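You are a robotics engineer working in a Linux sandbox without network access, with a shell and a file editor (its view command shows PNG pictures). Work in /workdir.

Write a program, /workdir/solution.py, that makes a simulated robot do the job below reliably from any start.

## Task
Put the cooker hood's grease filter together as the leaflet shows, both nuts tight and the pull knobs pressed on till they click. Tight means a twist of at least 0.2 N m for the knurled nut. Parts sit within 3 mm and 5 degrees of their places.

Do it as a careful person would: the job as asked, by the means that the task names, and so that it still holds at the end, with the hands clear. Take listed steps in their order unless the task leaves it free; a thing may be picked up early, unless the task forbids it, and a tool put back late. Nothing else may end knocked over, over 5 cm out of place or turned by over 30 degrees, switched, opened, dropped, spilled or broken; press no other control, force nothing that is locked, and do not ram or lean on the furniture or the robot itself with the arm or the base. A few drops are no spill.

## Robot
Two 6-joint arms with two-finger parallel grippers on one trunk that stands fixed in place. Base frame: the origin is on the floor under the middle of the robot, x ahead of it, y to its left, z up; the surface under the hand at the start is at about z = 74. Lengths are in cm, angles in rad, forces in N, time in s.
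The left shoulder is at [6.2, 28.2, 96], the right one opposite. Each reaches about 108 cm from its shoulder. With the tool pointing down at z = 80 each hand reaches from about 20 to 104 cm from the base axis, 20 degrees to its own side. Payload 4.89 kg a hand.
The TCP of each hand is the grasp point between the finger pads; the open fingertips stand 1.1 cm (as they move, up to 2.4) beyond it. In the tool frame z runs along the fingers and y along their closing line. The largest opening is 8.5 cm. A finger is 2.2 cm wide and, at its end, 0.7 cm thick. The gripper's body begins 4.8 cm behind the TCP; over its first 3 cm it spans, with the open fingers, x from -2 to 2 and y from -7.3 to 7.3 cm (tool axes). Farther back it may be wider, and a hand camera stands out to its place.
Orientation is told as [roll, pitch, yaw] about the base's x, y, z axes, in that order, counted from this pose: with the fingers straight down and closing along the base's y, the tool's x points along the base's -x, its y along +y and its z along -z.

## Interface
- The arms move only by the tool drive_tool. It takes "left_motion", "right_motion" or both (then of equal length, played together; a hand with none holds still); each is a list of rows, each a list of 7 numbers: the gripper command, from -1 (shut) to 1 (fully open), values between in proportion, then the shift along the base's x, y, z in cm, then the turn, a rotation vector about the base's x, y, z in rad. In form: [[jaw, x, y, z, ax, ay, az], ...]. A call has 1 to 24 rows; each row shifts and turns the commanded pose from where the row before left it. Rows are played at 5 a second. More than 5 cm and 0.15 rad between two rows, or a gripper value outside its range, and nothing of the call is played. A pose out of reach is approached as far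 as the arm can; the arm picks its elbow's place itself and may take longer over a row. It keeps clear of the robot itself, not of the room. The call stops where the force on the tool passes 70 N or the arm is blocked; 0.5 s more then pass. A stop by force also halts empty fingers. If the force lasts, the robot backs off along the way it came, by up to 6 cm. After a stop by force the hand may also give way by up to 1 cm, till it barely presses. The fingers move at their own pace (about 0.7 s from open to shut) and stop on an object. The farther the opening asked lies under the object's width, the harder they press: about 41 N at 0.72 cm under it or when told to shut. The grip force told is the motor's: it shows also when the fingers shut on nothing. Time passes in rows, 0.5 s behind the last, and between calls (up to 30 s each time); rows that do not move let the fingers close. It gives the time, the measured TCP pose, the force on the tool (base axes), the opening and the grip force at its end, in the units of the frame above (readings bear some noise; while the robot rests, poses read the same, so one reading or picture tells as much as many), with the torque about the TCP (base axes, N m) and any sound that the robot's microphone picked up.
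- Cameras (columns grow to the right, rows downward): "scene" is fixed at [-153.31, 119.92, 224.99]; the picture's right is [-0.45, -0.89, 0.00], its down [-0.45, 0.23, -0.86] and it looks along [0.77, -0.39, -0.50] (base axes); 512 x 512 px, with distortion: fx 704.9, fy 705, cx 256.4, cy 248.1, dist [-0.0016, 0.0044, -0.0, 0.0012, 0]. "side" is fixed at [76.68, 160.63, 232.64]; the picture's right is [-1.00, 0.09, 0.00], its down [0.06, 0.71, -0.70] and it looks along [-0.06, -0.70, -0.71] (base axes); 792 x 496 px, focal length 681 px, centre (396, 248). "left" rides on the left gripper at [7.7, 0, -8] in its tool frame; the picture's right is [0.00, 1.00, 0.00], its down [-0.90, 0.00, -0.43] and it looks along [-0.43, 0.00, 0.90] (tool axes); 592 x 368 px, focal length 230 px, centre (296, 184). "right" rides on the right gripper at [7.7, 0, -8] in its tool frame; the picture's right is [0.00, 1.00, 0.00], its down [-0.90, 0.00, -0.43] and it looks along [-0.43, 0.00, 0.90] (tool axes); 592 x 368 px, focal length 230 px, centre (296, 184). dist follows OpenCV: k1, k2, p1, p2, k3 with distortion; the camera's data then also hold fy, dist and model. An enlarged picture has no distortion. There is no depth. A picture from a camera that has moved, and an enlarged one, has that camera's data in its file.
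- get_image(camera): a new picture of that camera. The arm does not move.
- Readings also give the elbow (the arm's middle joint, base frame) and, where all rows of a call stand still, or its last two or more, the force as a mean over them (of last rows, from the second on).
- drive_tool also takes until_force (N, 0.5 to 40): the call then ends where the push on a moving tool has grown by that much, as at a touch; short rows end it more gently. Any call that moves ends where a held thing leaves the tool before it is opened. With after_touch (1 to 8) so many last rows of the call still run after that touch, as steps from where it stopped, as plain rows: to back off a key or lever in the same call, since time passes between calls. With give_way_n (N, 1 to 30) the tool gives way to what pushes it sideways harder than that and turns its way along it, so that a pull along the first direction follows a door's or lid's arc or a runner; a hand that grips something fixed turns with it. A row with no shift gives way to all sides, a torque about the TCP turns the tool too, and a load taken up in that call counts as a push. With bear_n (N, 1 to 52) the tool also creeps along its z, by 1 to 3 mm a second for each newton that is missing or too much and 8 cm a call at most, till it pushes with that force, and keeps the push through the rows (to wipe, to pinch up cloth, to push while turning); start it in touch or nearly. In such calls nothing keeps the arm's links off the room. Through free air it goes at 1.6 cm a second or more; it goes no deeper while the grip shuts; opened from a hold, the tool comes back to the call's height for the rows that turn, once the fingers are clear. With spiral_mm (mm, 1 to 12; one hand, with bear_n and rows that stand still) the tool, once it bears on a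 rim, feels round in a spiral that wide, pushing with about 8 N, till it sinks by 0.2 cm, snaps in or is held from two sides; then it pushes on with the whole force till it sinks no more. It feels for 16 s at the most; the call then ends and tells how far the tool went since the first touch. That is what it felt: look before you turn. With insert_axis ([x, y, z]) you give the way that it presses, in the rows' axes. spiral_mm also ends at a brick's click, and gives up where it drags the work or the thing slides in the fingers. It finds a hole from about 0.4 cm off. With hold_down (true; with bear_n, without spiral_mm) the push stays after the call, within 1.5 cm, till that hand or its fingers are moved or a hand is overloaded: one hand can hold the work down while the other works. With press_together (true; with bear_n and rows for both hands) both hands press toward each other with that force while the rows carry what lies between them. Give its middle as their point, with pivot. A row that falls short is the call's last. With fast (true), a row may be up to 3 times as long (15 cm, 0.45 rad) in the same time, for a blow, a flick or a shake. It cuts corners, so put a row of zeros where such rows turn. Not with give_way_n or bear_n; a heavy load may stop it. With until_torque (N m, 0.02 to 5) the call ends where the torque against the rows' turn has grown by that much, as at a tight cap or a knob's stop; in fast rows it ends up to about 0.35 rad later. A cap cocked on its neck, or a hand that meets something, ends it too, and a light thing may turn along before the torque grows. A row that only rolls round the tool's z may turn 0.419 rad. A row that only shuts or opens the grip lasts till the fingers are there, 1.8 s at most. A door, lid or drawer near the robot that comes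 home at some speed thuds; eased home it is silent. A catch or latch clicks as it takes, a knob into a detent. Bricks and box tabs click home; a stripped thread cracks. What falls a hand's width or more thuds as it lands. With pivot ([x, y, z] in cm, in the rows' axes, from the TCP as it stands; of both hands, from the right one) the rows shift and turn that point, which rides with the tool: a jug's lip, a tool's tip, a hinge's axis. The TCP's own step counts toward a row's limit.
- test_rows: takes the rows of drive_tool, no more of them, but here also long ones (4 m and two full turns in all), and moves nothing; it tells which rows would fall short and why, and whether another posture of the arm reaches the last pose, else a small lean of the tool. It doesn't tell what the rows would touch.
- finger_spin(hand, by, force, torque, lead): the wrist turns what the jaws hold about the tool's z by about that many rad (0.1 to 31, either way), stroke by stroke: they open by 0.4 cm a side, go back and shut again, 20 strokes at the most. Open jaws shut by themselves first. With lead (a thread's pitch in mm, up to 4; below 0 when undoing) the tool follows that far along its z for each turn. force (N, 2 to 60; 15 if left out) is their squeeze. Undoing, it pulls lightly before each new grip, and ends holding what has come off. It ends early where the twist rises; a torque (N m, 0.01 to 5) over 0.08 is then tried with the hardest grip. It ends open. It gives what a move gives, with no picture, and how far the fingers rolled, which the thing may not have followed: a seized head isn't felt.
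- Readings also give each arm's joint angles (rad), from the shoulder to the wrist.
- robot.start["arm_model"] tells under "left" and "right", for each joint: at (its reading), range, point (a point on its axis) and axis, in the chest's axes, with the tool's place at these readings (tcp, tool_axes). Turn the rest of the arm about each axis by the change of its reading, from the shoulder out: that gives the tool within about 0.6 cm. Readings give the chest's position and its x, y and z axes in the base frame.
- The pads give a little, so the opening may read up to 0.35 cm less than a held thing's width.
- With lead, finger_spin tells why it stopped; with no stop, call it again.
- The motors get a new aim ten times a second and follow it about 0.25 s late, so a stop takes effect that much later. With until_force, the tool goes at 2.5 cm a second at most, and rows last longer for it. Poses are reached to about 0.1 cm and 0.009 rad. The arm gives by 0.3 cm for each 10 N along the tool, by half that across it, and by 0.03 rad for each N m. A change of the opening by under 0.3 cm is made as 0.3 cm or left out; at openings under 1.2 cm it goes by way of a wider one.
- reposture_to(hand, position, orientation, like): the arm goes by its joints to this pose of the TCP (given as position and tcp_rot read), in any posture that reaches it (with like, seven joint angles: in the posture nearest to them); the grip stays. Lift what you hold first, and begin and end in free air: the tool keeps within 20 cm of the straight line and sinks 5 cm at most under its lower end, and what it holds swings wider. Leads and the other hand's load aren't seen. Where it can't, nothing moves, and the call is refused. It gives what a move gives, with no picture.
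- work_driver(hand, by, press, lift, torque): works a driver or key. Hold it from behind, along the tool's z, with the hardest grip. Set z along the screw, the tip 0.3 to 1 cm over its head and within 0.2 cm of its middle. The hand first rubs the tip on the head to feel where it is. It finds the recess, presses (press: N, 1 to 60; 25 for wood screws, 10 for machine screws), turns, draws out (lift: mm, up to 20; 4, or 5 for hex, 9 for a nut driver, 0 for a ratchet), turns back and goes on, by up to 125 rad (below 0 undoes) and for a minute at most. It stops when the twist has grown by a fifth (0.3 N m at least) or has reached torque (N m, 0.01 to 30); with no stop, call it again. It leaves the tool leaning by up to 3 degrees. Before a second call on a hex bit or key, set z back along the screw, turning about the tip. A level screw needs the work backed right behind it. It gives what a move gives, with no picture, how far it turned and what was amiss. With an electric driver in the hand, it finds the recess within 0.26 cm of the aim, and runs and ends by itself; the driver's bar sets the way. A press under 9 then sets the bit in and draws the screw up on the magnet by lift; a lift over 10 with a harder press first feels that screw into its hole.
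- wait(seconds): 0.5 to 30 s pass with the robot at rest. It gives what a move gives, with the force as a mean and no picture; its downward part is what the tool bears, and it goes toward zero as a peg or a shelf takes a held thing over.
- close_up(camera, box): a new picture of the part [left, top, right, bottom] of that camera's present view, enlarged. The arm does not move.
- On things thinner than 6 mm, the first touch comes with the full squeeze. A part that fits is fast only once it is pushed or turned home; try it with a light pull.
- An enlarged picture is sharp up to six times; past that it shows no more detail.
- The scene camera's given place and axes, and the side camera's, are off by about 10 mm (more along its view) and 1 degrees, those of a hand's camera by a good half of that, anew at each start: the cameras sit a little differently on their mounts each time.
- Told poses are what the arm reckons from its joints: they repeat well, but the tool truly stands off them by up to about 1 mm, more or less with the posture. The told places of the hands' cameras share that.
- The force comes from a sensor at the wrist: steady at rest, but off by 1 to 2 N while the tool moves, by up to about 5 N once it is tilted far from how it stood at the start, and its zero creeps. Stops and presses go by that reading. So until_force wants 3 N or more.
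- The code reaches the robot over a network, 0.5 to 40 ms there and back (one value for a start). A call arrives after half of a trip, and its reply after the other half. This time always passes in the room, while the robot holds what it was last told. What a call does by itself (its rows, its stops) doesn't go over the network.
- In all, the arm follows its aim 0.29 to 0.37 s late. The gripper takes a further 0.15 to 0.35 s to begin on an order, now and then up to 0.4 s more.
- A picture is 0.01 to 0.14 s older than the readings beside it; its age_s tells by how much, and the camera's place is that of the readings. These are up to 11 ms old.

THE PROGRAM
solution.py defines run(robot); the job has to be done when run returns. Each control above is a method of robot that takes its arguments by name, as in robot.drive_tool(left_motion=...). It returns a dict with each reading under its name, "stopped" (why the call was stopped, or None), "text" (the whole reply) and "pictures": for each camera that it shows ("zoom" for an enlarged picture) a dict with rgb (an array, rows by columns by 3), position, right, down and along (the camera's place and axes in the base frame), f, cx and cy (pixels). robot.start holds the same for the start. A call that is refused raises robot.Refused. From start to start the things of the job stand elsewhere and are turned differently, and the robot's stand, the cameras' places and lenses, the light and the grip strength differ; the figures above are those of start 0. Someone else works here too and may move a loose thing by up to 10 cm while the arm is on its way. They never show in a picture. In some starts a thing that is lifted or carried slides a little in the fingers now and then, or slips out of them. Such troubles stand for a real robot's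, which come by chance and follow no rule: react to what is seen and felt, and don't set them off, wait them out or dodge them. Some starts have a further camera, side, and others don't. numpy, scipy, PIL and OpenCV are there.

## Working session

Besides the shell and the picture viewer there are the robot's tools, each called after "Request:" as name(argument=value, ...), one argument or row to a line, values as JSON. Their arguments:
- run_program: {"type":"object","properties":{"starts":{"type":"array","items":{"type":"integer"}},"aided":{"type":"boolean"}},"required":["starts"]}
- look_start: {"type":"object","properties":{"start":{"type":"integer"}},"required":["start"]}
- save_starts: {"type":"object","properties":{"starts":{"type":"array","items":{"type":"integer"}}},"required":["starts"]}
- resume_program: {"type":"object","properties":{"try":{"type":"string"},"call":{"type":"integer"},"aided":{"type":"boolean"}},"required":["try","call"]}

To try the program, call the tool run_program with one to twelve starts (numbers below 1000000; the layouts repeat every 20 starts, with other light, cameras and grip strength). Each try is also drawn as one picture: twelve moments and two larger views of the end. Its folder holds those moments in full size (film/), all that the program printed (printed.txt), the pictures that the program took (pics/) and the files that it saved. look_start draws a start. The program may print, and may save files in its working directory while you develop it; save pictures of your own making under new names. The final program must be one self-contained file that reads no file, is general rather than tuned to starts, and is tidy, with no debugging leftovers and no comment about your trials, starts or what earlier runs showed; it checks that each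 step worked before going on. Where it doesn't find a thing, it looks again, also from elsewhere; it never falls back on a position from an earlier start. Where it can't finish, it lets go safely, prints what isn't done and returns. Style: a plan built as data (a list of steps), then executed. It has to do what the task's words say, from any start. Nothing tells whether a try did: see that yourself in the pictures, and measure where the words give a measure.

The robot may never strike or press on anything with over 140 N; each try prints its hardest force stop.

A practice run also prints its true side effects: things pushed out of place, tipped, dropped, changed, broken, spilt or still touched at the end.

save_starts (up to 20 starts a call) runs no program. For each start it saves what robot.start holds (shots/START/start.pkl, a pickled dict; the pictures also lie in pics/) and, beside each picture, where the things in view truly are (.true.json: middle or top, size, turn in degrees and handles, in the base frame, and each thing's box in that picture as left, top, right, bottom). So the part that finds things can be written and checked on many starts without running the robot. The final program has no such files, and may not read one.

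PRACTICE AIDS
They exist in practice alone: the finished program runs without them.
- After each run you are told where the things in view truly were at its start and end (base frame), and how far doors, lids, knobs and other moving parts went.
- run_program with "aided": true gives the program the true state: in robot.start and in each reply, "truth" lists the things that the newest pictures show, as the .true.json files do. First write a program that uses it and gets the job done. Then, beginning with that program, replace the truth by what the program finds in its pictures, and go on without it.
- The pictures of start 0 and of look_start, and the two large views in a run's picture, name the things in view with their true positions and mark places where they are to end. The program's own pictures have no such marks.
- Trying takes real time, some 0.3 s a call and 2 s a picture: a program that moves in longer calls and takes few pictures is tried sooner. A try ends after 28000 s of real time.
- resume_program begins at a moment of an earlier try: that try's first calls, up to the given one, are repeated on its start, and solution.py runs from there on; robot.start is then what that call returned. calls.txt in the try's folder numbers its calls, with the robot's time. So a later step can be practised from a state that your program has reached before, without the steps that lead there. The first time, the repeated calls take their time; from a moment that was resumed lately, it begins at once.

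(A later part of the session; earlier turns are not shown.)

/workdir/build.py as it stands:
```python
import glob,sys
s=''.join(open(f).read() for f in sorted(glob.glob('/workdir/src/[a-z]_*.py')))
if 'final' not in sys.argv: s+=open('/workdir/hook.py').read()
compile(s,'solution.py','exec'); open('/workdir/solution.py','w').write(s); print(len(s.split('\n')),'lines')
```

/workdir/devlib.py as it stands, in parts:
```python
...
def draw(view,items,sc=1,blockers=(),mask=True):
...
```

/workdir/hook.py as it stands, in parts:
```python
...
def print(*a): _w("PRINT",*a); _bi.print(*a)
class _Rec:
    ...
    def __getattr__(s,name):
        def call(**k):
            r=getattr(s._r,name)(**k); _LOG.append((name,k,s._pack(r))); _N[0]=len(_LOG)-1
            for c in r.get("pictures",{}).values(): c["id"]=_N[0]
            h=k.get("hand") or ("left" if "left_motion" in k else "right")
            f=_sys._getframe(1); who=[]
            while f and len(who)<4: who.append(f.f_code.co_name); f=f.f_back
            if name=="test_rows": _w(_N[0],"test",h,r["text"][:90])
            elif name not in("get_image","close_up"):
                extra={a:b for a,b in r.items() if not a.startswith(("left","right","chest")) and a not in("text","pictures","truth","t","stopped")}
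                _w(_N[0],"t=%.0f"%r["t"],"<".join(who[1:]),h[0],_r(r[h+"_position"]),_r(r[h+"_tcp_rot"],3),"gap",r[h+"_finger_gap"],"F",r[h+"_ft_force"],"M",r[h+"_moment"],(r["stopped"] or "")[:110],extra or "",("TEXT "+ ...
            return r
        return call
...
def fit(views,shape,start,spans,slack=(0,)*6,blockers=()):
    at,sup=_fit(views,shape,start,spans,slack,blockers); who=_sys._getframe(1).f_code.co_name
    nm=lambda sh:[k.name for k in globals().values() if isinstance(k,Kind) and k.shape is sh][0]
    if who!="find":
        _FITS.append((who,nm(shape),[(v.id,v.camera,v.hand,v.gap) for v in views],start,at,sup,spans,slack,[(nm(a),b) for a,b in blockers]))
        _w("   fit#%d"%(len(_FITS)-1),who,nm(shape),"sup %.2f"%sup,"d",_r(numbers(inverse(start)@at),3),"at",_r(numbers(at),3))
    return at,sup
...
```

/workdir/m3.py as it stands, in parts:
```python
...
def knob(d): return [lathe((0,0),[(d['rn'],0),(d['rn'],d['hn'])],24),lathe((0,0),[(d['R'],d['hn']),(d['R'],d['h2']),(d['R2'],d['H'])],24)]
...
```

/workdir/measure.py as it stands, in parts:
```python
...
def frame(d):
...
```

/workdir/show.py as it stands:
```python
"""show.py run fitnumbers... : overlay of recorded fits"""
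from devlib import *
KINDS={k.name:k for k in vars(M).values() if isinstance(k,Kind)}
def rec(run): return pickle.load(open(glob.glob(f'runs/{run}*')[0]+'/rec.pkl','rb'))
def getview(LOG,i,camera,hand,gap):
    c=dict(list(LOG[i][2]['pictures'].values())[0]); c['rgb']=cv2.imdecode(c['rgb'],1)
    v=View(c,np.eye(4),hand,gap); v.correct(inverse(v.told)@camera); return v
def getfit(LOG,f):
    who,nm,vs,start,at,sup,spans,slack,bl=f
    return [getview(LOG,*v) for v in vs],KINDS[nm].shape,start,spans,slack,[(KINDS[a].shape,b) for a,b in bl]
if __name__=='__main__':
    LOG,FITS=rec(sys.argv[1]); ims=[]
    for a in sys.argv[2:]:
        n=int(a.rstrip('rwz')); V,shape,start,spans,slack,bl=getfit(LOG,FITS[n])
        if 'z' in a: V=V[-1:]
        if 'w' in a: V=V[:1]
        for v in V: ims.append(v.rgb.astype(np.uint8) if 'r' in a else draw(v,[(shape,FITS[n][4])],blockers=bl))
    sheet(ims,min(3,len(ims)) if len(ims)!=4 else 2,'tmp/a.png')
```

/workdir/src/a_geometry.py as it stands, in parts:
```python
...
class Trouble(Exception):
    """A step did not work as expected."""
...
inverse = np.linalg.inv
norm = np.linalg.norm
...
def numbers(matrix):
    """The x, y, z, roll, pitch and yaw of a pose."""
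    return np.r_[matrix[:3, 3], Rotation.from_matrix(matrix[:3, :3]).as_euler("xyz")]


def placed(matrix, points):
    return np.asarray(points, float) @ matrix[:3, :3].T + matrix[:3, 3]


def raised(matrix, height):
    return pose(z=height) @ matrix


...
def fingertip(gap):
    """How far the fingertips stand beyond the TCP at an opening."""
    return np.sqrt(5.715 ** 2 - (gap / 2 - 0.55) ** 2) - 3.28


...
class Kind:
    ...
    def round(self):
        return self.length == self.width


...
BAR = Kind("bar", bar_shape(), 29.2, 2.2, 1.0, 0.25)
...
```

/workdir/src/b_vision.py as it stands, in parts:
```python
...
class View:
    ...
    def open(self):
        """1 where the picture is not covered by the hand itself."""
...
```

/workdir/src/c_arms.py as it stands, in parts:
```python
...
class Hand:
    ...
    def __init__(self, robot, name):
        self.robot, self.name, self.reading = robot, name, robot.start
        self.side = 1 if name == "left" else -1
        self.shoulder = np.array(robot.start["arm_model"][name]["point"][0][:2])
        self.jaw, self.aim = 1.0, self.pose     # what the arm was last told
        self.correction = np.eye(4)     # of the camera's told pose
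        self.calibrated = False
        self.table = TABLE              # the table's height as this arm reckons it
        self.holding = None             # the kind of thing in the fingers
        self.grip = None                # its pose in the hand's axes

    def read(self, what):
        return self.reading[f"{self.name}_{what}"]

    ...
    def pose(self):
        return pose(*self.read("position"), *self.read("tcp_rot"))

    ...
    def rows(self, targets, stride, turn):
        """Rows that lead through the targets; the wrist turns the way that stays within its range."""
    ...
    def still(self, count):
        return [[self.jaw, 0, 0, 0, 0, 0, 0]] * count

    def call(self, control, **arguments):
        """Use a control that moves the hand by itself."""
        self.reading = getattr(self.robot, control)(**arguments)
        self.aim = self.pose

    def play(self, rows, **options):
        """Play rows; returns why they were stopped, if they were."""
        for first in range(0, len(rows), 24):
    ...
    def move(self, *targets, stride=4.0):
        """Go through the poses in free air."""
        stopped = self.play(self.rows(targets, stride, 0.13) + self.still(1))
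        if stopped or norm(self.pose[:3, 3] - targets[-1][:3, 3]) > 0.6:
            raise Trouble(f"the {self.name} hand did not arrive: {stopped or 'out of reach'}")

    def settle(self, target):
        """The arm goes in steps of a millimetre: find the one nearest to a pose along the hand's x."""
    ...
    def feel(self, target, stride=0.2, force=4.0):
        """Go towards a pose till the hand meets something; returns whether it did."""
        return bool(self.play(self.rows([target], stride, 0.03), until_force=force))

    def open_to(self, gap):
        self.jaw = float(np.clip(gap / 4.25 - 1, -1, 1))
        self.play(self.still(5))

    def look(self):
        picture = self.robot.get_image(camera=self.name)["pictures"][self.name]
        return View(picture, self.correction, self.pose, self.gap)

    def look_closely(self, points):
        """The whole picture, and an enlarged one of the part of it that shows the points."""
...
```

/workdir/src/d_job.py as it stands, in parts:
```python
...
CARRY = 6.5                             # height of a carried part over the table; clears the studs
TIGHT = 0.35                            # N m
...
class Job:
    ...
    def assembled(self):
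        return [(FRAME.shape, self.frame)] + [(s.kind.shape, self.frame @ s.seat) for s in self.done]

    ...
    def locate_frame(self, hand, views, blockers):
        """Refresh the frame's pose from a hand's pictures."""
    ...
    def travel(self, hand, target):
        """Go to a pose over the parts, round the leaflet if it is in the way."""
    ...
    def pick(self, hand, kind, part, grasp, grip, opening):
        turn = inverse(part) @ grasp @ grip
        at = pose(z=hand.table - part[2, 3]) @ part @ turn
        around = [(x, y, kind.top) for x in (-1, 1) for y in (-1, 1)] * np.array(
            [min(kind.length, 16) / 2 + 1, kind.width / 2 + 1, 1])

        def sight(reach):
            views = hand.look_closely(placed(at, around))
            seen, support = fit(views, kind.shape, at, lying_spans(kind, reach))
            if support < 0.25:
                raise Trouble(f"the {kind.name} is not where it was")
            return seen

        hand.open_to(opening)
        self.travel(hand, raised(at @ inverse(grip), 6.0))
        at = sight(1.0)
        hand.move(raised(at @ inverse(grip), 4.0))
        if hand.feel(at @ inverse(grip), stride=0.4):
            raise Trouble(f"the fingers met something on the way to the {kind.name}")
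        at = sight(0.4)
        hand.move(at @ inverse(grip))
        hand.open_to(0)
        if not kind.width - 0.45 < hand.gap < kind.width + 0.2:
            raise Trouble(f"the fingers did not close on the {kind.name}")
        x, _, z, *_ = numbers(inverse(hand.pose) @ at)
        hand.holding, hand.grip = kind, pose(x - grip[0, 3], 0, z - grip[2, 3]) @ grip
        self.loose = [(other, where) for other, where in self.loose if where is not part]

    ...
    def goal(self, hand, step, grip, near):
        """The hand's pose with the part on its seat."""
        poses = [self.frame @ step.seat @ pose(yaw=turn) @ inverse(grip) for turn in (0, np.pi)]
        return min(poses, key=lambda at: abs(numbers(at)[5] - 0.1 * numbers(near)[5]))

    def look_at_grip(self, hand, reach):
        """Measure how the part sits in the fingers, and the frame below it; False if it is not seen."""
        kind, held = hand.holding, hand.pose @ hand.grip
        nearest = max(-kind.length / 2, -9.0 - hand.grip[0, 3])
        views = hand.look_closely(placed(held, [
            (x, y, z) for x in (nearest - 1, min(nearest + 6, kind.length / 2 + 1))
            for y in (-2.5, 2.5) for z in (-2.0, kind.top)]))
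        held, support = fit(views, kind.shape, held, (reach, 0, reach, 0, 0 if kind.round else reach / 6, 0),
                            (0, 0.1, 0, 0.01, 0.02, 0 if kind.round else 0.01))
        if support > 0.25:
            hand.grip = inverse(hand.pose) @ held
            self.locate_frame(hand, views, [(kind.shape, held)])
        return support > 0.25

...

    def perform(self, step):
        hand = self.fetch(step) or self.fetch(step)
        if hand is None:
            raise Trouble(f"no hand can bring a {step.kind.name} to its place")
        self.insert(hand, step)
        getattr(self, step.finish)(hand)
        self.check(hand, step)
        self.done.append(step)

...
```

```bash
cd /workdir && grep -E "fit#.*baffle" runs/013_start0/dev.txt | cut -c1-150 | head -14; python3 - <<'E'
from show import *
LOG,FITS=rec('013')
ns=[n for n,f in enumerate(FITS) if f[0]=='look_at_grip' and f[1]=='baffle']
V,shape,start,spans,slack,bl=getfit(LOG,FITS[ns[0]])
for v in V: v.rgb=255*(v.rgb/255)**0.55
ims=[draw(V[0],[(shape,start,(0,255,0)),(shape,FITS[ns[0]][4],(255,0,255))],sc=3)[200:, 600:1200]]
z=draw(V[1],[(shape,start,(0,255,0)),(shape,FITS[ns[0]][4],(255,0,255))],sc=2.5); h=ims[0].shape[0]
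z=z[:h,350:1130]
cv2.imwrite('tmp/a.png',np.hstack(ims+[z])[...,::-1])
E
```

```text
   fit#84 sight baffle sup 0.61 d [0.034, 0.096, 0.0, 0.0, 0.0, 0.003] at [62.433, -30.126, 74.037, 0.0, 0.0, 1.467]
   fit#85 sight baffle sup 0.60 d [-0.018, -0.003, 0.0, 0.0, 0.0, -0.001] at [62.434, -30.145, 74.037, 0.0, 0.0, 1.466]
   fit#86 look_at_grip baffle sup 0.39 d [0.01, -0.018, 0.027, 0.0, -0.018, 0.002] at [68.461, -2.268, 80.544, 0.0, -0.02, -0.016]
   fit#88 look_at_grip baffle sup 0.57 d [-0.104, 0.005, -0.039, -0.0, 0.009, -0.0] at [72.234, -2.317, 76.846, -0.002, 0.009, -0.014]
   fit#90 look_at_grip baffle sup 0.38 d [0.147, 0.036, 0.06, 0.001, -0.024, 0.001] at [68.519, -2.247, 80.644, 0.001, -0.016, -0.013]
   fit#92 look_at_grip baffle sup 0.69 d [-0.107, -0.03, -0.051, -0.0, 0.017, -0.003] at [72.246, -2.345, 76.845, 0.001, 0.022, -0.013]
   fit#95 check baffle sup 0.63 d [-0.225, 0.052, 0.151, 0.0, -0.024, -0.002] at [72.186, -2.282, 75.333, 0.0, -0.024, -0.014]
   fit#96 sight baffle sup 0.58 d [-0.018, 0.069, 0.0, 0.0, 0.0, -0.0] at [71.874, -41.926, 74.037, 0.0, 0.0, 1.007]
   fit#97 sight baffle sup 0.55 d [0.03, -0.011, 0.0, 0.0, 0.0, -0.0] at [71.899, -41.907, 74.037, 0.0, 0.0, 1.007]
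   fit#98 look_at_grip baffle sup 0.60 d [0.004, -0.018, 0.014, -0.001, -0.002, -0.001] at [68.44, 1.673, 80.55, -0.001, -0.002, -0.013]
   fit#100 look_at_grip baffle sup 0.71 d [-0.158, -0.0, -0.0, 0.0, -0.014, 0.002] at [72.293, 1.695, 76.79, -0.001, -0.016, -0.011]
   fit#102 look_at_grip baffle sup 0.61 d [0.197, -0.007, -0.064, -0.001, 0.001, 0.002] at [68.659, 1.753, 80.54, 0.0, 0.009, -0.011]
   fit#104 look_at_grip baffle sup 0.59 d [-0.027, 0.033, 0.018, -0.0, 0.005, -0.002] at [72.537, 1.665, 76.887, 0.003, 0.002, -0.011]
   fit#107 check baffle sup 0.64 d [-0.221, 0.059, 0.142, 0.0, -0.023, 0.0] at [72.258, 1.704, 75.313, 0.0, -0.023, -0.012]
```

View /workdir/tmp/a.png

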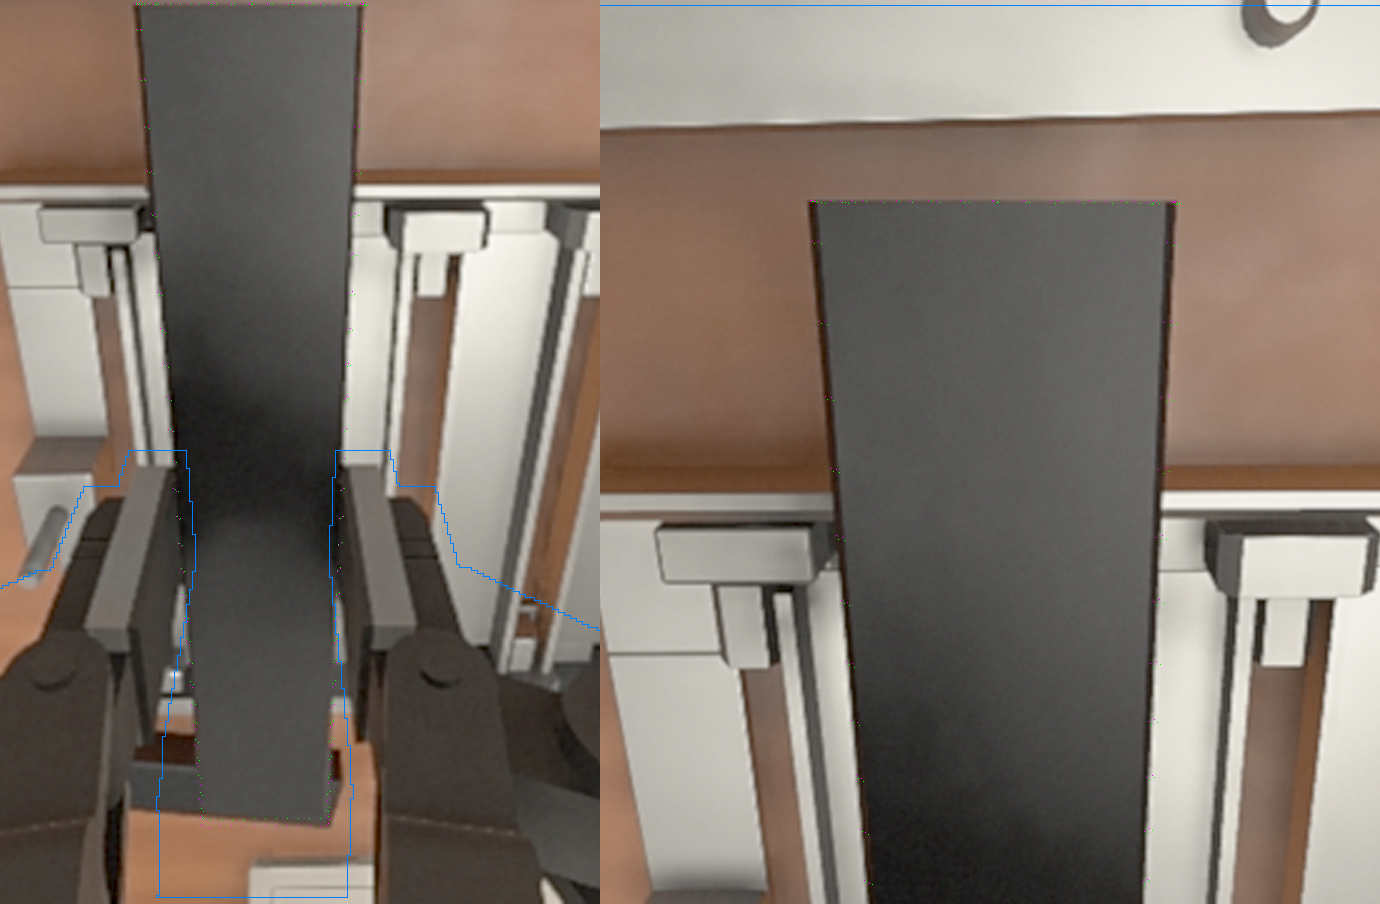

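```bash
cd /workdir
python3 - <<'E'
s=open('src/c_arms.py').read()
s=s.replace('''        self.grip = None                # its pose in the hand's axes
''','''        self.grip = None                # its pose in the hand's axes
        self.heard = ""                 # the sounds since it was picked up
''')
s=s.replace('''        self.aim = self.pose

    def play''','''        self.aim = self.pose
        self.heard += str(self.reading.get("heard") or "")

    def play''')
s=s.replace('''        stopped = self.play(self.rows(targets, stride, 0.13) + self.still(1))
        if stopped or norm(self.pose[:3, 3] - targets[-1][:3, 3]) > 0.6:
            raise Trouble(f"the {self.name} hand did not arrive: {stopped or 'out of reach'}")
''','''        for path in (targets, targets[-1:]):
            stopped = self.play(self.rows(path, stride, 0.13) + self.still(1))
            if stopped:
                raise Trouble(f"the {self.name} hand was {stopped}")
            if norm(self.pose[:3, 3] - targets[-1][:3, 3]) < 0.4:
                return
        raise Trouble(f"the {self.name} hand does not reach so far")
''')
open('src/c_arms.py','w').write(s)

s=open('src/d_job.py').read()
s=s.replace('''        def sight(reach):
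            views = hand.look_closely(placed(at, around))
''','''        def sight(views, reach):
''').replace("at = sight(1.0)","at = sight([hand.look()], 1.0)").replace("at = sight(0.4)","at = sight(hand.look_closely(placed(at, around)), 0.4)")
s=s.replace('''        hand.holding, hand.grip = kind, pose(x - grip[0, 3], 0, z - grip[2, 3]) @ grip
''','''        hand.holding, hand.grip, hand.heard = kind, pose(x - grip[0, 3], 0, z - grip[2, 3]) @ grip, ""
''')
a=s.index('    def look_at_grip('); b=s.index('    def perform(')
s=s[:a]+'''    def look_at_load(self, hand):
        """Pictures of the held part's near end and of what lies below it."""
        kind = hand.holding
        nearest = max(-kind.length / 2, -9.0 - hand.grip[0, 3])
        return hand.look_closely(placed(hand.pose @ hand.grip, [
            (x, y, z) for x in (nearest - 1, min(nearest + 6, kind.length / 2 + 1))
            for y in (-2.5, 2.5) for z in (-2.0, kind.top)]))

    def measure_grip(self, hand):
        """See how the part sits in the fingers now, and the frame below it."""
        kind, views = hand.holding, self.look_at_load(hand)
        held, support = fit(views, kind.shape, hand.pose @ hand.grip,
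                            (0.7, 0, 0.7, 0, 0 if kind.round else 0.12, 0),
                            (0, 0.1, 0, 0.01, 0.02, 0 if kind.round else 0.01))
        if support < 0.25:
            raise Trouble(f"the {kind.name} is not seen in the fingers")
        hand.grip = inverse(hand.pose) @ held
        self.locate_frame(hand, views, [(kind.shape, held)])

    def insert(self, hand, step):
        """Line the held part up over its seat, both as seen by the same camera, and lower it."""
        kind = step.kind

        def over(height, x=0.0):
            return raised(self.goal(hand, step, hand.grip, hand.pose) @ pose(x=x), height - step.seat[2, 3])

        def height():
            return (hand.pose @ hand.grip)[2, 3] - self.frame[2, 3]

        for dither in (0.0, 0.0, 0.07, -0.07, 0.14, -0.14):
            self.travel(hand, over(CARRY, -4.0))
            self.measure_grip(hand)
            self.travel(hand, over(step.gate + 0.5))
            self.locate_frame(hand, self.look_at_load(hand), [(kind.shape, hand.pose @ hand.grip)])
            hand.settle(over(step.gate + 0.5, dither))
            above = hand.aim
            touched = hand.feel(raised(above, step.seat[2, 3] - step.gate - 1.0), stride=0.15)
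            if touched and kind.round and height() > step.gate - 0.6:
                hand.play(hand.still(5), bear_n=10.0, spiral_mm=3.0)
            if touched and height() < (step.gate - 0.6 if kind.round else step.seat[2, 3] + 0.3):
                return
            hand.move(raised(above, 0.8), stride=1.0)
        raise Trouble(f"the {kind.name} does not go in")

    def release(self, hand):
        hand.open_to(hand.holding.width + 0.4)
        hand.holding = None
        hand.move(raised(hand.pose, 4.5), stride=0.8)

    def screw_tight(self, hand):
        for _ in range(6):
            hand.call("finger_spin", hand=hand.name, by=31.0, lead=1.0, torque=TIGHT)
            if "torque asked" in hand.reading["text"]:
                self.release(hand)
                return
        raise Trouble("the nut does not come tight")

    def press_home(self, hand):
        """Let go of the knob and press on its top with the closed fingertips."""
        top = hand.pose @ hand.grip @ pose(z=2.8 + fingertip(0))
        self.release(hand)
        hand.open_to(0)
        for _ in range(3):
            hand.move(pose(*top[:2, 3], top[2, 3] + 0.6, yaw=numbers(hand.pose)[5]), stride=1.0)
            hand.play(hand.still(20), bear_n=52.0)
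            hand.move(raised(hand.pose, 4.5), stride=0.8)
            if "snap" in hand.heard or "click" in hand.heard:
                return
        raise Trouble("the knob does not click")

    def check(self, hand, step):
        """See from the side that the part lies on its seat."""
        kind = step.kind
        seat = self.frame @ step.seat
        hand.open_to(8.5)
        aside = 0.0 if kind.round or kind is BAR else 7.0 * hand.side
        hand.move(self.frame @ pose(-2.0, step.seat[1, 3] + aside, 13.0))
        views = hand.look_closely(placed(seat, np.vstack(kind.shape.corners)))
        self.locate_frame(hand, views, [(kind.shape, seat)])
        seat = self.frame @ step.seat
        at, support = fit(views, kind.shape, seat, (0, 0, 0.8, 0, 0 if kind.round else 1 / kind.length, 0),
                          blockers=self.assembled())
        off = norm(placed(at, kind.shape.points) - placed(seat, kind.shape.points), axis=1).max()
        print(step.name, "support", round(support, 2), "off", round(off, 2)) if off > 0.25 or support < 0.35 else 0

'''+s[b:]
open('src/d_job.py','w').write(s)
s=open('hook.py').read()
s=s.replace('''("TEXT "+r["text"][:400].replace("\\n"," | ")) if name!="drive_tool" or "bear_n" in k else ""''','''""''').replace('''if not a.startswith(("left","right","chest"))''','''if not a.startswith(("left","right","chest","stopped"))''')
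open('hook.py','w').write(s)
E
python3 build.py
```

```text
1094 lines
```

Request:
run_program(
  starts=[1,4,5,8],
)

```text
start 1: the program ran to its end; ended at 1077 s after 522 calls; force stops 0; side effects: none; picture: runs/014_start1/film.png
truly, at the start (base frame, cm): filter frame middle [67.1, 0.1, 76.4], turned -93.0 degrees; grease trough middle [51.4, 20.7, 74.7], turned 80.0 degrees; grease trough middle [65.1, 27.2, 74.7], turned -90.0 degrees; grease trough middle [51.7, 38.3, 74.7], turned 86.0 degrees; grease trough middle [70.6, 20.6, 74.7], turned -87.0 degrees; grease trough middle [70.1, 54.1, 74.7], turned -69.0 degrees; grease trough middle [68.2, 40.5, 74.7], turned 158.0 degrees; baffle middle [46.9, -14.0, 74.7], turned 3.0 degrees; baffle middle [56.2, -27.8, 74.7], turned -92.0 degrees; baffle middle [49.7, -41.9, 74.7], turned 7.0 degrees; baffle middle [71.1, -20.8, 74.7], turned -96.0 degrees; baffle middle [73.2, -34.1, 74.7], turned 130.0 degrees; clamp bar middle [54.3, 1.9, 75.0], turned -91.0 degrees; knurled nut middle [62.5, -34.0, 74.7], turned -80.0 degrees; pull knob middle [80.5, 33.4, 75.4], turned -17.0 degrees; knurled nut middle [54.0, -20.3, 74.7], turned -30.0 degrees
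truly, at the end (base frame, cm): filter frame middle [67.0, 0.2, 76.4], turned -93.0 degrees; grease trough middle [67.4, 6.2, 75.1], turned 87.0 degrees; grease trough middle [67.2, 2.2, 75.1], turned -93.0 degrees; grease trough middle [67.6, 10.2, 75.1], turned 87.0 degrees; grease trough middle [66.5, -9.9, 75.1], turned -93.0 degrees; grease trough middle [66.8, -5.9, 75.1], turned -93.0 degrees; grease trough middle [67.0, -1.9, 75.1], turned 87.0 degrees; baffle middle [66.8, -3.8, 75.8], turned 87.0 degrees; baffle middle [67.0, 0.1, 75.8], turned -93.0 degrees; baffle middle [66.6, -7.8, 75.8], turned 87.0 degrees; baffle middle [67.5, 8.2, 75.8], turned -93.0 degrees; baffle middle [67.3, 4.2, 75.8], turned 87.0 degrees; clamp bar middle [67.1, 0.1, 77.5], turned -93.0 degrees; knurled nut middle [67.7, 13.7, 78.3], turned -145.0 degrees; pull knob middle [67.4, 6.1, 78.9], turned -17.0 degrees; knurled nut middle [66.3, -13.3, 78.1], turned 81.0 degrees
The filter is assembled.

start 4: the program ran to its end; ended at 1107 s after 544 calls; force stops 0; side effects: none; picture: runs/014_start4/film.png
truly, at the start (base frame, cm): filter frame middle [61.7, -5.8, 76.4], turned -98.0 degrees; grease trough middle [53.9, 17.4, 74.7], turned -84.0 degrees; grease trough middle [49.8, 23.9, 74.7], turned -98.0 degrees; grease trough middle [54.7, 33.3, 74.7], turned 85.0 degrees; grease trough middle [72.8, 36.4, 74.7], turned 180.0 degrees; grease trough middle [76.6, 24.0, 74.7], turned 104.0 degrees; grease trough middle [73.3, 15.2, 74.7], turned 90.0 degrees; baffle middle [49.0, -25.3, 74.7], turned -88.0 degrees; baffle middle [55.6, -44.8, 74.7], turned 164.0 degrees; baffle middle [45.9, -45.6, 74.7], turned 16.0 degrees; baffle middle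 [67.4, -25.5, 74.7], turned -83.0 degrees; baffle middle [67.9, -32.2, 74.7], turned -99.0 degrees; clamp bar middle [45.0, -3.0, 75.0], turned -84.0 degrees; knurled nut middle [62.4, -42.2, 74.7], turned 96.0 degrees; pull knob middle [42.3, 33.2, 75.4], turned -4.0 degrees; knurled nut middle [81.4, -35.0, 74.7], turned -112.0 degrees
truly, at the end (base frame, cm): filter frame middle [61.6, -5.9, 76.4], turned -98.0 degrees; grease trough middle [61.9, -3.8, 75.1], turned -98.0 degrees; grease trough middle [63.0, 4.1, 75.1], turned -98.0 degrees; grease trough middle [62.5, 0.1, 75.1], turned 82.0 degrees; grease trough middle [61.4, -7.9, 75.1], turned 82.0 degrees; grease trough middle [60.3, -15.8, 75.1], turned 82.0 degrees; grease trough middle [60.8, -11.8, 75.1], turned 82.0 degrees; baffle middle [61.2, -9.8, 75.8], turned -98.0 degrees; baffle middle [61.7, -5.8, 75.8], turned 82.0 degrees; baffle middle [60.6, -13.8, 75.8], turned 82.0 degrees; baffle middle [62.8, 2.1, 75.8], turned -98.0 degrees; baffle middle [62.2, -1.9, 75.8], turned -98.0 degrees; clamp bar middle [61.7, -6.0, 77.5], turned -98.0 degrees; knurled nut middle [59.8, -19.3, 78.1], turned 71.0 degrees; pull knob middle [60.9, -11.9, 78.9], turned -13.0 degrees; knurled nut middle [63.5, 7.5, 78.3], turned 146.0 degrees
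The filter is assembled.

start 5: the program ran to its end; ended at 1375 s after 679 calls; force stops 0; side effects: none; picture: runs/014_start5/film.png
truly, at the start (base frame, cm): filter frame middle [69.1, 12.6, 76.4], turned 87.0 degrees; grease trough middle [56.0, 31.8, 74.7], turned 93.0 degrees; grease trough middle [58.9, 37.1, 74.7], turned -95.0 degrees; grease trough middle [56.5, 49.0, 74.7], turned 53.0 degrees; grease trough middle [73.5, 31.0, 74.7], turned -90.0 degrees; grease trough middle [83.5, 38.8, 74.7], turned -121.0 degrees; grease trough middle [84.4, 50.7, 74.7], turned 104.0 degrees; baffle middle [55.5, -11.0, 74.7], turned -90.0 degrees; baffle middle [53.9, -18.4, 74.7], turned 68.0 degrees; baffle middle [54.6, -33.4, 74.7], turned -99.0 degrees; baffle middle [75.6, -13.7, 74.7], turned -101.0 degrees; baffle middle [67.5, -28.1, 74.7], turned 166.0 degrees; clamp bar middle [49.6, 6.6, 75.0], turned 79.0 degrees; knurled nut middle [82.6, -28.3, 74.7], turned 102.0 degrees; pull knob middle [60.3, 60.9, 75.4], turned 73.0 degrees; knurled nut middle [81.2, -6.0, 74.7], turned 36.0 degrees
truly, at the end (base frame, cm): filter frame middle [69.2, 12.9, 76.4], turned 87.0 degrees; grease trough middle [69.7, 18.9, 75.1], turned 87.0 degrees; grease trough middle [69.4, 15.0, 75.1], turned -93.0 degrees; grease trough middle [69.9, 22.9, 75.1], turned 87.0 degrees; grease trough middle [69.2, 10.9, 75.1], turned -93.0 degrees; grease trough middle [68.9, 6.9, 75.1], turned -93.0 degrees; grease trough middle [68.7, 2.8, 75.1], turned 87.0 degrees; baffle middle [68.8, 4.9, 75.8], turned -93.0 degrees; baffle middle [69.0, 8.9, 75.8], turned 86.0 degrees; baffle middle [69.2, 12.8, 75.8], turned -93.0 degrees; baffle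 middle [69.8, 20.9, 75.8], turned -94.0 degrees; baffle middle [69.5, 16.9, 75.8], turned 87.0 degrees; clamp bar middle [69.3, 12.9, 77.5], turned 87.0 degrees; knurled nut middle [68.4, -0.6, 78.1], turned -153.0 degrees; pull knob middle [69.0, 6.9, 78.9], turned 77.0 degrees; knurled nut middle [70.0, 26.4, 78.3], turned -65.0 degrees
clamp bar: the bar is not seen in the fingers
clamp bar: the bar is not seen in the fingers
clamp bar: the bar is not seen in the fingers
The filter is assembled.

start 8: the program ran to its end; ended at 1176 s after 579 calls; force stops 0; side effects: none; picture: runs/014_start8/film.png
truly, at the start (base frame, cm): filter frame middle [67.2, -5.4, 76.4], turned -92.0 degrees; grease trough middle [47.5, -1.4, 74.7], turned 17.0 degrees; grease trough middle [53.0, 14.4, 74.7], turned -93.0 degrees; grease trough middle [65.2, 26.8, 74.7], turned 28.0 degrees; grease trough middle [77.9, 15.7, 74.7], turned 88.0 degrees; grease trough middle [87.4, 28.6, 74.7], turned -137.0 degrees; grease trough middle [63.2, 41.7, 74.7], turned -64.0 degrees; baffle middle [63.6, -28.5, 74.7], turned -95.0 degrees; baffle middle [52.4, -34.0, 74.7], turned 87.0 degrees; baffle middle [55.4, -40.3, 74.7], turned -88.0 degrees; baffle middle [79.8, -25.4, 74.7], turned 2.0 degrees; baffle middle [54.7, -50.0, 74.7], turned 113.0 degrees; clamp bar middle [53.5, -5.0, 75.0], turned -90.0 degrees; knurled nut middle [91.5, -38.1, 74.7], turned -92.0 degrees; pull knob middle [73.6, 29.0, 75.4], turned -137.0 degrees; knurled nut middle [74.1, -39.5, 74.7], turned 76.0 degrees
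truly, at the end (base frame, cm): filter frame middle [67.2, -5.3, 76.4], turned -93.0 degrees; grease trough middle [67.3, -3.3, 75.1], turned 87.0 degrees; grease trough middle [67.6, 4.7, 75.1], turned -93.0 degrees; grease trough middle [67.1, -7.3, 75.1], turned 87.0 degrees; grease trough middle [67.0, -11.3, 75.1], turned 87.0 degrees; grease trough middle [66.7, -15.3, 75.1], turned -92.0 degrees; grease trough middle [67.4, 0.7, 75.1], turned -93.0 degrees; baffle middle [67.3, -1.3, 75.8], turned -93.0 degrees; baffle middle [66.8, -13.3, 75.8], turned 87.0 degrees; baffle middle [67.0, -9.3, 75.8], turned -93.0 degrees; baffle middle [67.6, 2.6, 75.8], turned 88.0 degrees; baffle middle [67.2, -5.3, 75.8], turned 87.0 degrees; clamp bar middle [67.3, -5.3, 77.5], turned -93.0 degrees; knurled nut middle [67.8, 8.2, 78.3], turned -151.0 degrees; pull knob middle [67.0, -11.3, 78.9], turned -140.0 degrees; knurled nut middle [66.6, -18.8, 78.1], turned 98.0 degrees
trough at -2: the left hand was stopped in row 6 (left hand): the held thing left the tool; the commanded pose is now the measured one
trough at -6: the left hand was stopped in row 6 (left hand): the held thing left the tool; the commanded pose is now the measured one
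baffle at +0 support 0.58 off 0.25
The filter is assembled.
```

```bash
cd /workdir; for s in 1 4 5 8; do echo == $s; awk '/open_to<pick/ && /gap 2.2 /{f=1} f' runs/014_start$s/dev.txt | grep -E "screw|play<insert|feel<insert|press_home<perf|check nut|check knob|check bar" | sed -E 's/stopped in row ([0-9]+).*/stop\1/; s/ M \[[^]]*\]//' | cut -c1-190; done
```

```text
== 1
== 4
== 5
== 8
451 t=645 play<feel<insert r [67.24, -5.36, 79.25] [-0.002, 0.002, 1.527] gap 2.2 F [0.3, -0.9, 0.2] stop22
   fit#123 check bar sup 0.49 d [-0.0, -0.0, 0.059, -0.0, 0.003, -0.0] at [67.165, -5.362, 76.634, 0.0, 0.003, 1.527]
480 t=683 play<feel<insert r [66.67, -18.84, 80.98] [0.001, 0.004, -0.047] gap 2.52 F [0.4, 0.0, -2.1] stop11
481 t=748 screw_tight<perform<run r [66.6, -18.82, 80.82] [0.002, 0.014, -2.496] gap 3.8 F [0.4, 0.1, -0.1]  {'head pan, tilt': [-0.105, 0.796], 'fingers rolled': 18.151, 'strokes': 7} 
482 t=811 screw_tight<perform<run r [66.58, -18.82, 80.65] [0.018, 0.013, -2.494] gap 3.8 F [0.6, -0.1, 0.0]  {'head pan, tilt': [-0.105, 0.796], 'fingers rolled': 15.708, 'strokes': 6} 
483 t=868 screw_tight<perform<run r [66.58, -18.83, 80.47] [-0.014, -0.019, 0.386] gap 3.8 F [0.5, -0.2, -0.5] the twist at the wrist rose to the torque asked for {'head pan, tilt': [-0.105,
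   fit#130 check nut sup 0.69 d [0.0, 0.0, -0.071, 0.0, 0.0, 0.0] at [66.553, -18.829, 77.544, 0.0, 0.0, -0.044]
507 t=901 play<feel<insert r [67.8, 8.14, 81.01] [0.003, 0.002, -0.044] gap 2.6 F [0.0, -0.6, -0.2] stop11
508 t=966 screw_tight<perform<run r [67.73, 8.18, 80.8] [0.0, 0.001, -2.14] gap 3.88 F [0.5, -0.4, 0.0]  {'head pan, tilt': [-0.105, 0.796], 'fingers rolled': 17.802, 'strokes': 7} 
509 t=1026 screw_tight<perform<run r [67.77, 8.16, 80.7] [0.007, 0.016, -0.602] gap 3.84 F [0.4, -0.5, 0.5]  {'head pan, tilt': [-0.105, 0.796], 'fingers rolled': 7.889, 'strokes': 6} 
510 t=1066 screw_tight<perform<run r [67.82, 8.15, 80.59] [0.019, 0.011, 0.234] gap 3.8 F [0.0, -0.4, -0.2] the twist at the wrist rose to the torque asked for {'head pan, tilt': [-0.105, 0.
   fit#137 check nut sup 0.72 d [0.0, -0.0, 0.078, 0.0, 0.0, -0.0] at [67.71, 8.149, 77.67, 0.0, 0.0, -0.043]
536 t=1104 play<feel<insert l [66.81, -11.3, 81.68] [0.0, 0.001, -0.04] gap 2.8 F [0.1, 0.0, 0.7] stop9
537 t=1107 play<insert<perform l [66.86, -11.35, 81.06] [0.007, -0.007, -0.042] gap 2.8 F [-0.6, 0.2, 1.6] stop5
542 t=1118 play<press_home<perform l [66.99, -11.43, 82.71] [-0.003, -0.002, -0.042] gap 0.0 F [-13.2, 9.7, 51.6]  {'head pan, tilt': [-0.105, 0.796], 'heard': 'snap'} 
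   fit#144 check knob sup 0.51 d [0.0, 0.0, 0.157, 0.0, 0.0, 0.0] at [66.881, -11.346, 77.645, 0.0, 0.0, -0.044]
566 t=1151 play<feel<insert l [67.46, 0.65, 81.02] [0.002, -0.002, -0.048] gap 2.76 F [-0.5, 0.3, 1.4] stop13
571 t=1163 play<press_home<perform l [67.49, 0.66, 82.75] [0.002, -0.005, -0.049] gap 0.0 F [-12.4, 7.2, 52.0]  {'head pan, tilt': [-0.105, 0.796], 'heard': 'snap'} 
   fit#151 check knob sup 0.51 d [0.0, 0.0, 0.222, 0.0, 0.0, -0.0] at [67.417, 0.663, 77.691, 0.0, 0.0, -0.044]
```

```bash
cd /workdir && sed -i 's/"chest","stopped"/"chest","stopped","head"/' hook.py; cat > lg.sh <<'E'
#!/bin/bash
# lg.sh run start : cleaned log
grep -v " test " runs/$1_start$2/dev.txt | sed -E "s/\{'head pan, tilt': \[[^]]*\]\}//; s/stopped in row ([0-9]+) \([a-z ]*\): the force.*/STOP\1/; s/; the commanded.*//; s/play<//"
E
chmod +x lg.sh; ./lg.sh 014 8 | grep -B7 -A22 "PRINT trough at -2" | grep -v "lookouts\|park\|rise" | cut -c1-220;  ./lg.sh 014 8 | grep -B5 -A22 "PRINT trough at -6" | grep -v "lookouts\|park\|rise"| cut -c1-220; echo; ./lg.sh 014 5 | grep " bar " | cut -c1-200
```

```text
   fit#57 sight trough sup 0.65 d [-0.019, 0.079, 0.0, 0.0, 0.0, -0.008] at [65.2, 26.828, 73.968, 0.0, 0.0, -1.085]
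154 t=223 move<pick l [65.16, 26.85, 81.11] [0.0, 0.002, -1.084] gap 4.48 F [-0.3, 0.4, 0.0] M [-0.06, -0.06, 0.01]   
155 t=226 feel<pick l [65.19, 26.86, 77.13] [0.0, 0.002, -1.084] gap 4.48 F [-0.4, 0.2, -0.3] M [-0.05, -0.06, 0.04]   
   fit#58 sight trough sup 0.69 d [-0.02, -0.013, 0.0, 0.0, 0.0, 0.0] at [65.179, 26.84, 73.968, 0.0, 0.0, -1.084]
158 t=227 move<pick l [65.18, 26.86, 77.14] [0.0, 0.002, -1.084] gap 4.48 F [-0.3, -0.1, -0.1] M [-0.01, -0.04, 0.04]   
159 t=229 open_to<pick l [65.18, 26.85, 77.15] [0.0, 0.002, -1.084] gap 2.8 F [-0.2, 0.2, -0.3] M [-0.03, -0.04, 0.03]   
160 t=231 move<travel l [64.65, 19.06, 83.69] [0.003, 0.007, -0.848] gap 0.0 F [-0.1, 0.4, -0.7] M [-0.06, -0.03, 0.01] stopped in row 6 (left hand): the held thing left the tool
PRINT trough at -2: the left hand was stopped in row 6 (left hand): the held thing left the tool
161 t=233 open_to<let_go l [64.65, 19.06, 83.69] [0.003, 0.005, -0.848] gap 1.0 F [-0.3, 0.2, -0.3] M [-0.03, -0.02, -0.01]   
FIND frame [[67.19, -5.42, -0.04]]
FIND bar [[53.44, -4.97, 1.57]]
FIND baffle [[79.87, -25.43, -1.53], [54.76, -49.98, 0.39], [55.36, -40.35, 0.04], [52.36, -34.01, -0.05], [63.64, -28.54, -0.08]]
FIND trough [[87.36, 28.57, -0.81], [77.89, 15.79, -0.04], [66.24, 26.47, -1.2]]
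FIND knob [[73.6, 29.0, 0.0], [77.61, 37.66, 0.0]]
FIND nut [[74.16, -39.51, 0.0], [91.48, -38.08, 0.0]]
185 t=276 open_to<pick l [44.0, 47.91, 106.0] [0.001, -0.007, -0.003] gap 4.4 F [0.0, 0.0, -0.3] M [-0.03, -0.01, 0.02]   
186 t=280 move<travel l [66.2, 26.42, 83.16] [0.002, 0.002, -1.194] gap 4.4 F [-0.3, 0.5, -0.2] M [-0.09, -0.04, 0.02]   
   fit#59 sight trough sup 0.67 d [-0.011, -0.023, 0.0, 0.0, 0.0, 0.003] at [66.212, 26.472, 73.968, 0.0, 0.0, -1.193]
188 t=281 move<pick l [66.2, 26.4, 81.11] [0.0, 0.002, -1.194] gap 4.4 F [-0.3, 0.1, 0.0] M [0.0, -0.01, 0.01]   
189 t=284 feel<pick l [66.24, 26.43, 77.19] [0.002, 0.002, -1.194] gap 4.4 F [-0.4, 0.3, 0.2] M [-0.04, -0.05, 0.01]   
218 t=321 feel<pick l [77.86, 15.73, 77.1] [0.003, 0.0, -0.035] gap 4.36 F [0.0, 0.1, -0.1] M [-0.03, 0.01, 0.04]   
   fit#67 sight trough sup 0.67 d [-0.008, 0.012, 0.0, 0.0, 0.0, 0.001] at [77.874, 15.722, 73.968, 0.0, 0.0, -0.034]
221 t=322 move<pick l [77.86, 15.73, 77.13] [0.003, 0.0, -0.035] gap 4.36 F [0.0, 0.4, -0.3] M [-0.06, 0.0, 0.03]   
222 t=325 open_to<pick l [77.86, 15.73, 77.13] [0.003, 0.0, -0.035] gap 2.8 F [0.2, 0.0, -0.1] M [-0.01, 0.03, 0.02]   
223 t=326 move<travel l [74.46, 9.5, 83.65] [0.005, 0.0, -0.035] gap 0.0 F [0.3, 0.7, 0.1] M [-0.11, 0.04, 0.03] stopped in row 6 (left hand): the held thing left the tool
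PRINT trough at -6: the left hand was stopped in row 6 (left hand): the held thing left the tool
224 t=328 open_to<let_go l [74.47, 9.49, 83.66] [0.003, 0.0, -0.035] gap 1.0 F [0.0, 0.6, -0.2] M [-0.09, 0.02, 0.03]   
FIND frame [[67.18, -5.42, -0.04]]
FIND bar [[53.45, -4.96, 1.57]]
FIND baffle [[79.87, -25.41, -1.53], [55.36, -40.37, 0.04], [54.76, -50.0, 0.39], [52.39, -34.03, -0.05], [63.64, -28.53, -0.09]]
FIND trough [[87.36, 28.57, -0.81], [77.69, 15.55, -0.1]]
FIND knob [[73.61, 29.0, 0.0], [77.61, 37.65, 0.0]]
FIND nut [[74.16, -39.52, 0.0], [91.49, -38.09, 0.0]]
248 t=372 open_to<pick l [44.04, 48.01, 105.93] [0.003, 0.0, -0.007] gap 4.4 F [-0.4, -0.1, -0.3] M [0.02, -0.04, 0.0]   
249 t=376 move<travel l [77.64, 15.61, 83.11] [0.002, 0.002, -0.105] gap 4.4 F [-0.6, 0.1, -0.3] M [-0.03, -0.07, 0.01]   
   fit#68 sight trough sup 0.63 d [-0.03, -0.045, 0.0, 0.0, 0.0, -0.001] at [77.655, 15.509, 73.968, 0.0, 0.0, -0.105]
251 t=377 move<pick l [77.58, 15.61, 81.08] [0.002, 0.002, -0.105] gap 4.4 F [-0.7, 0.1, -0.1] M [-0.02, -0.09, 0.03]   
252 t=380 feel<pick l [77.61, 15.6, 77.15] [0.002, 0.002, -0.105] gap 4.4 F [-0.1, 0.1, 0.0] M [-0.03, -0.01, 0.0]   

FIND bar [[49.53, 6.59, 1.37]]
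FIND bar [[49.55, 6.63, 1.38]]
   fit#116 sight bar sup 0.66 d [-0.023, -0.049, 0.0, 0.0, 0.0, -0.004] at [49.593, 6.597, 73.968, 0.0, 0.0, 1.374]
   fit#117 sight bar sup 0.45 d [0.012, -0.003, 0.0, 0.0, 0.0, 0.0] at [49.599, 6.609, 73.968, 0.0, 0.0, 1.374]
   fit#118 measure_grip bar sup 0.22 d [-0.024, 0.023, 0.007, -0.001, -0.004, 0.001] at [68.703, 8.81, 80.486, 0.001, 0.001, 1.514]
PRINT clamp bar: the bar is not seen in the fingers
FIND bar [[49.6, -0.07, 1.58]]
   fit#119 sight bar sup 0.63 d [0.081, 0.156, 0.0, 0.0, 0.0, 0.0] at [49.757, -0.152, 73.968, 0.0, 0.0, -1.566]
   fit#120 sight bar sup 0.46 d [-0.041, 0.004, 0.0, 0.0, 0.0, -0.0] at [49.761, -0.111, 73.968, 0.0, 0.0, -1.566]
   fit#121 measure_grip bar sup 0.23 d [0.063, 0.007, -0.054, 0.003, -0.009, 0.001] at [69.351, 16.825, 80.404, 0.001, -0.005, -1.637]
PRINT clamp bar: the bar is not seen in the fingers
FIND bar [[49.49, -0.17, 1.57]]
   fit#122 sight bar sup 0.67 d [-0.038, -0.09, 0.0, 0.0, 0.0, 0.002] at [49.584, -0.21, 73.968, 0.0, 0.0, 1.57]
   fit#123 sight bar sup 0.46 d [-0.044, -0.009, 0.0, 0.0, 0.0, 0.0] at [49.592, -0.254, 73.968, 0.0, 0.0, 1.57]
   fit#124 measure_grip bar sup 0.25 d [0.035, 0.027, -0.013, 0.001, -0.011, -0.002] at [68.916, 8.931, 80.456, 0.004, -0.014, 1.506]
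PRINT clamp bar: the bar is not seen in the fingers
FIND bar [[49.68, -0.1, 1.57]]
   fit#125 sight bar sup 0.66 d [-0.031, -0.075, 0.0, 0.0, 0.0, 0.002] at [49.752, -0.134, 73.968, 0.0, 0.0, 1.57]
   fit#126 sight bar sup 0.49 d [-0.032, -0.011, 0.0, 0.0, 0.0, -0.0] at [49.762, -0.166, 73.968, 0.0, 0.0, 1.57]
   fit#127 measure_grip bar sup 0.25 d [0.021, 0.03, -0.022, -0.001, -0.007, 0.002] at [68.852, 8.796, 80.427, 0.001, -0.005, 1.51]
   fit#131 check bar sup 0.59 d [0.0, 0.0, -0.014, 0.0, -0.003, 0.0] at [69.127, 12.849, 76.477, -0.0, -0.003, 1.508]
```

```bash
cd /workdir && python3 - <<'E'
from show import *
LOG,FITS=rec('014_start5')
V,shape,start,spans,slack,bl=getfit(LOG,FITS[118])
for v in V: v.rgb=255*(v.rgb/255)**0.7
ims=[draw(V[0],[(shape,FITS[118][4],(255,0,0))],sc=2.4)[:, 350:1050]]
z=draw(V[1],[(shape,FITS[118][4],(255,0,0))],sc=2.4); h=ims[0].shape[0]
z=z[:h,350:1050]
cv2.imwrite('tmp/a.png',np.hstack(ims+[z])[...,::-1])
E
```

```text
(no output)
```

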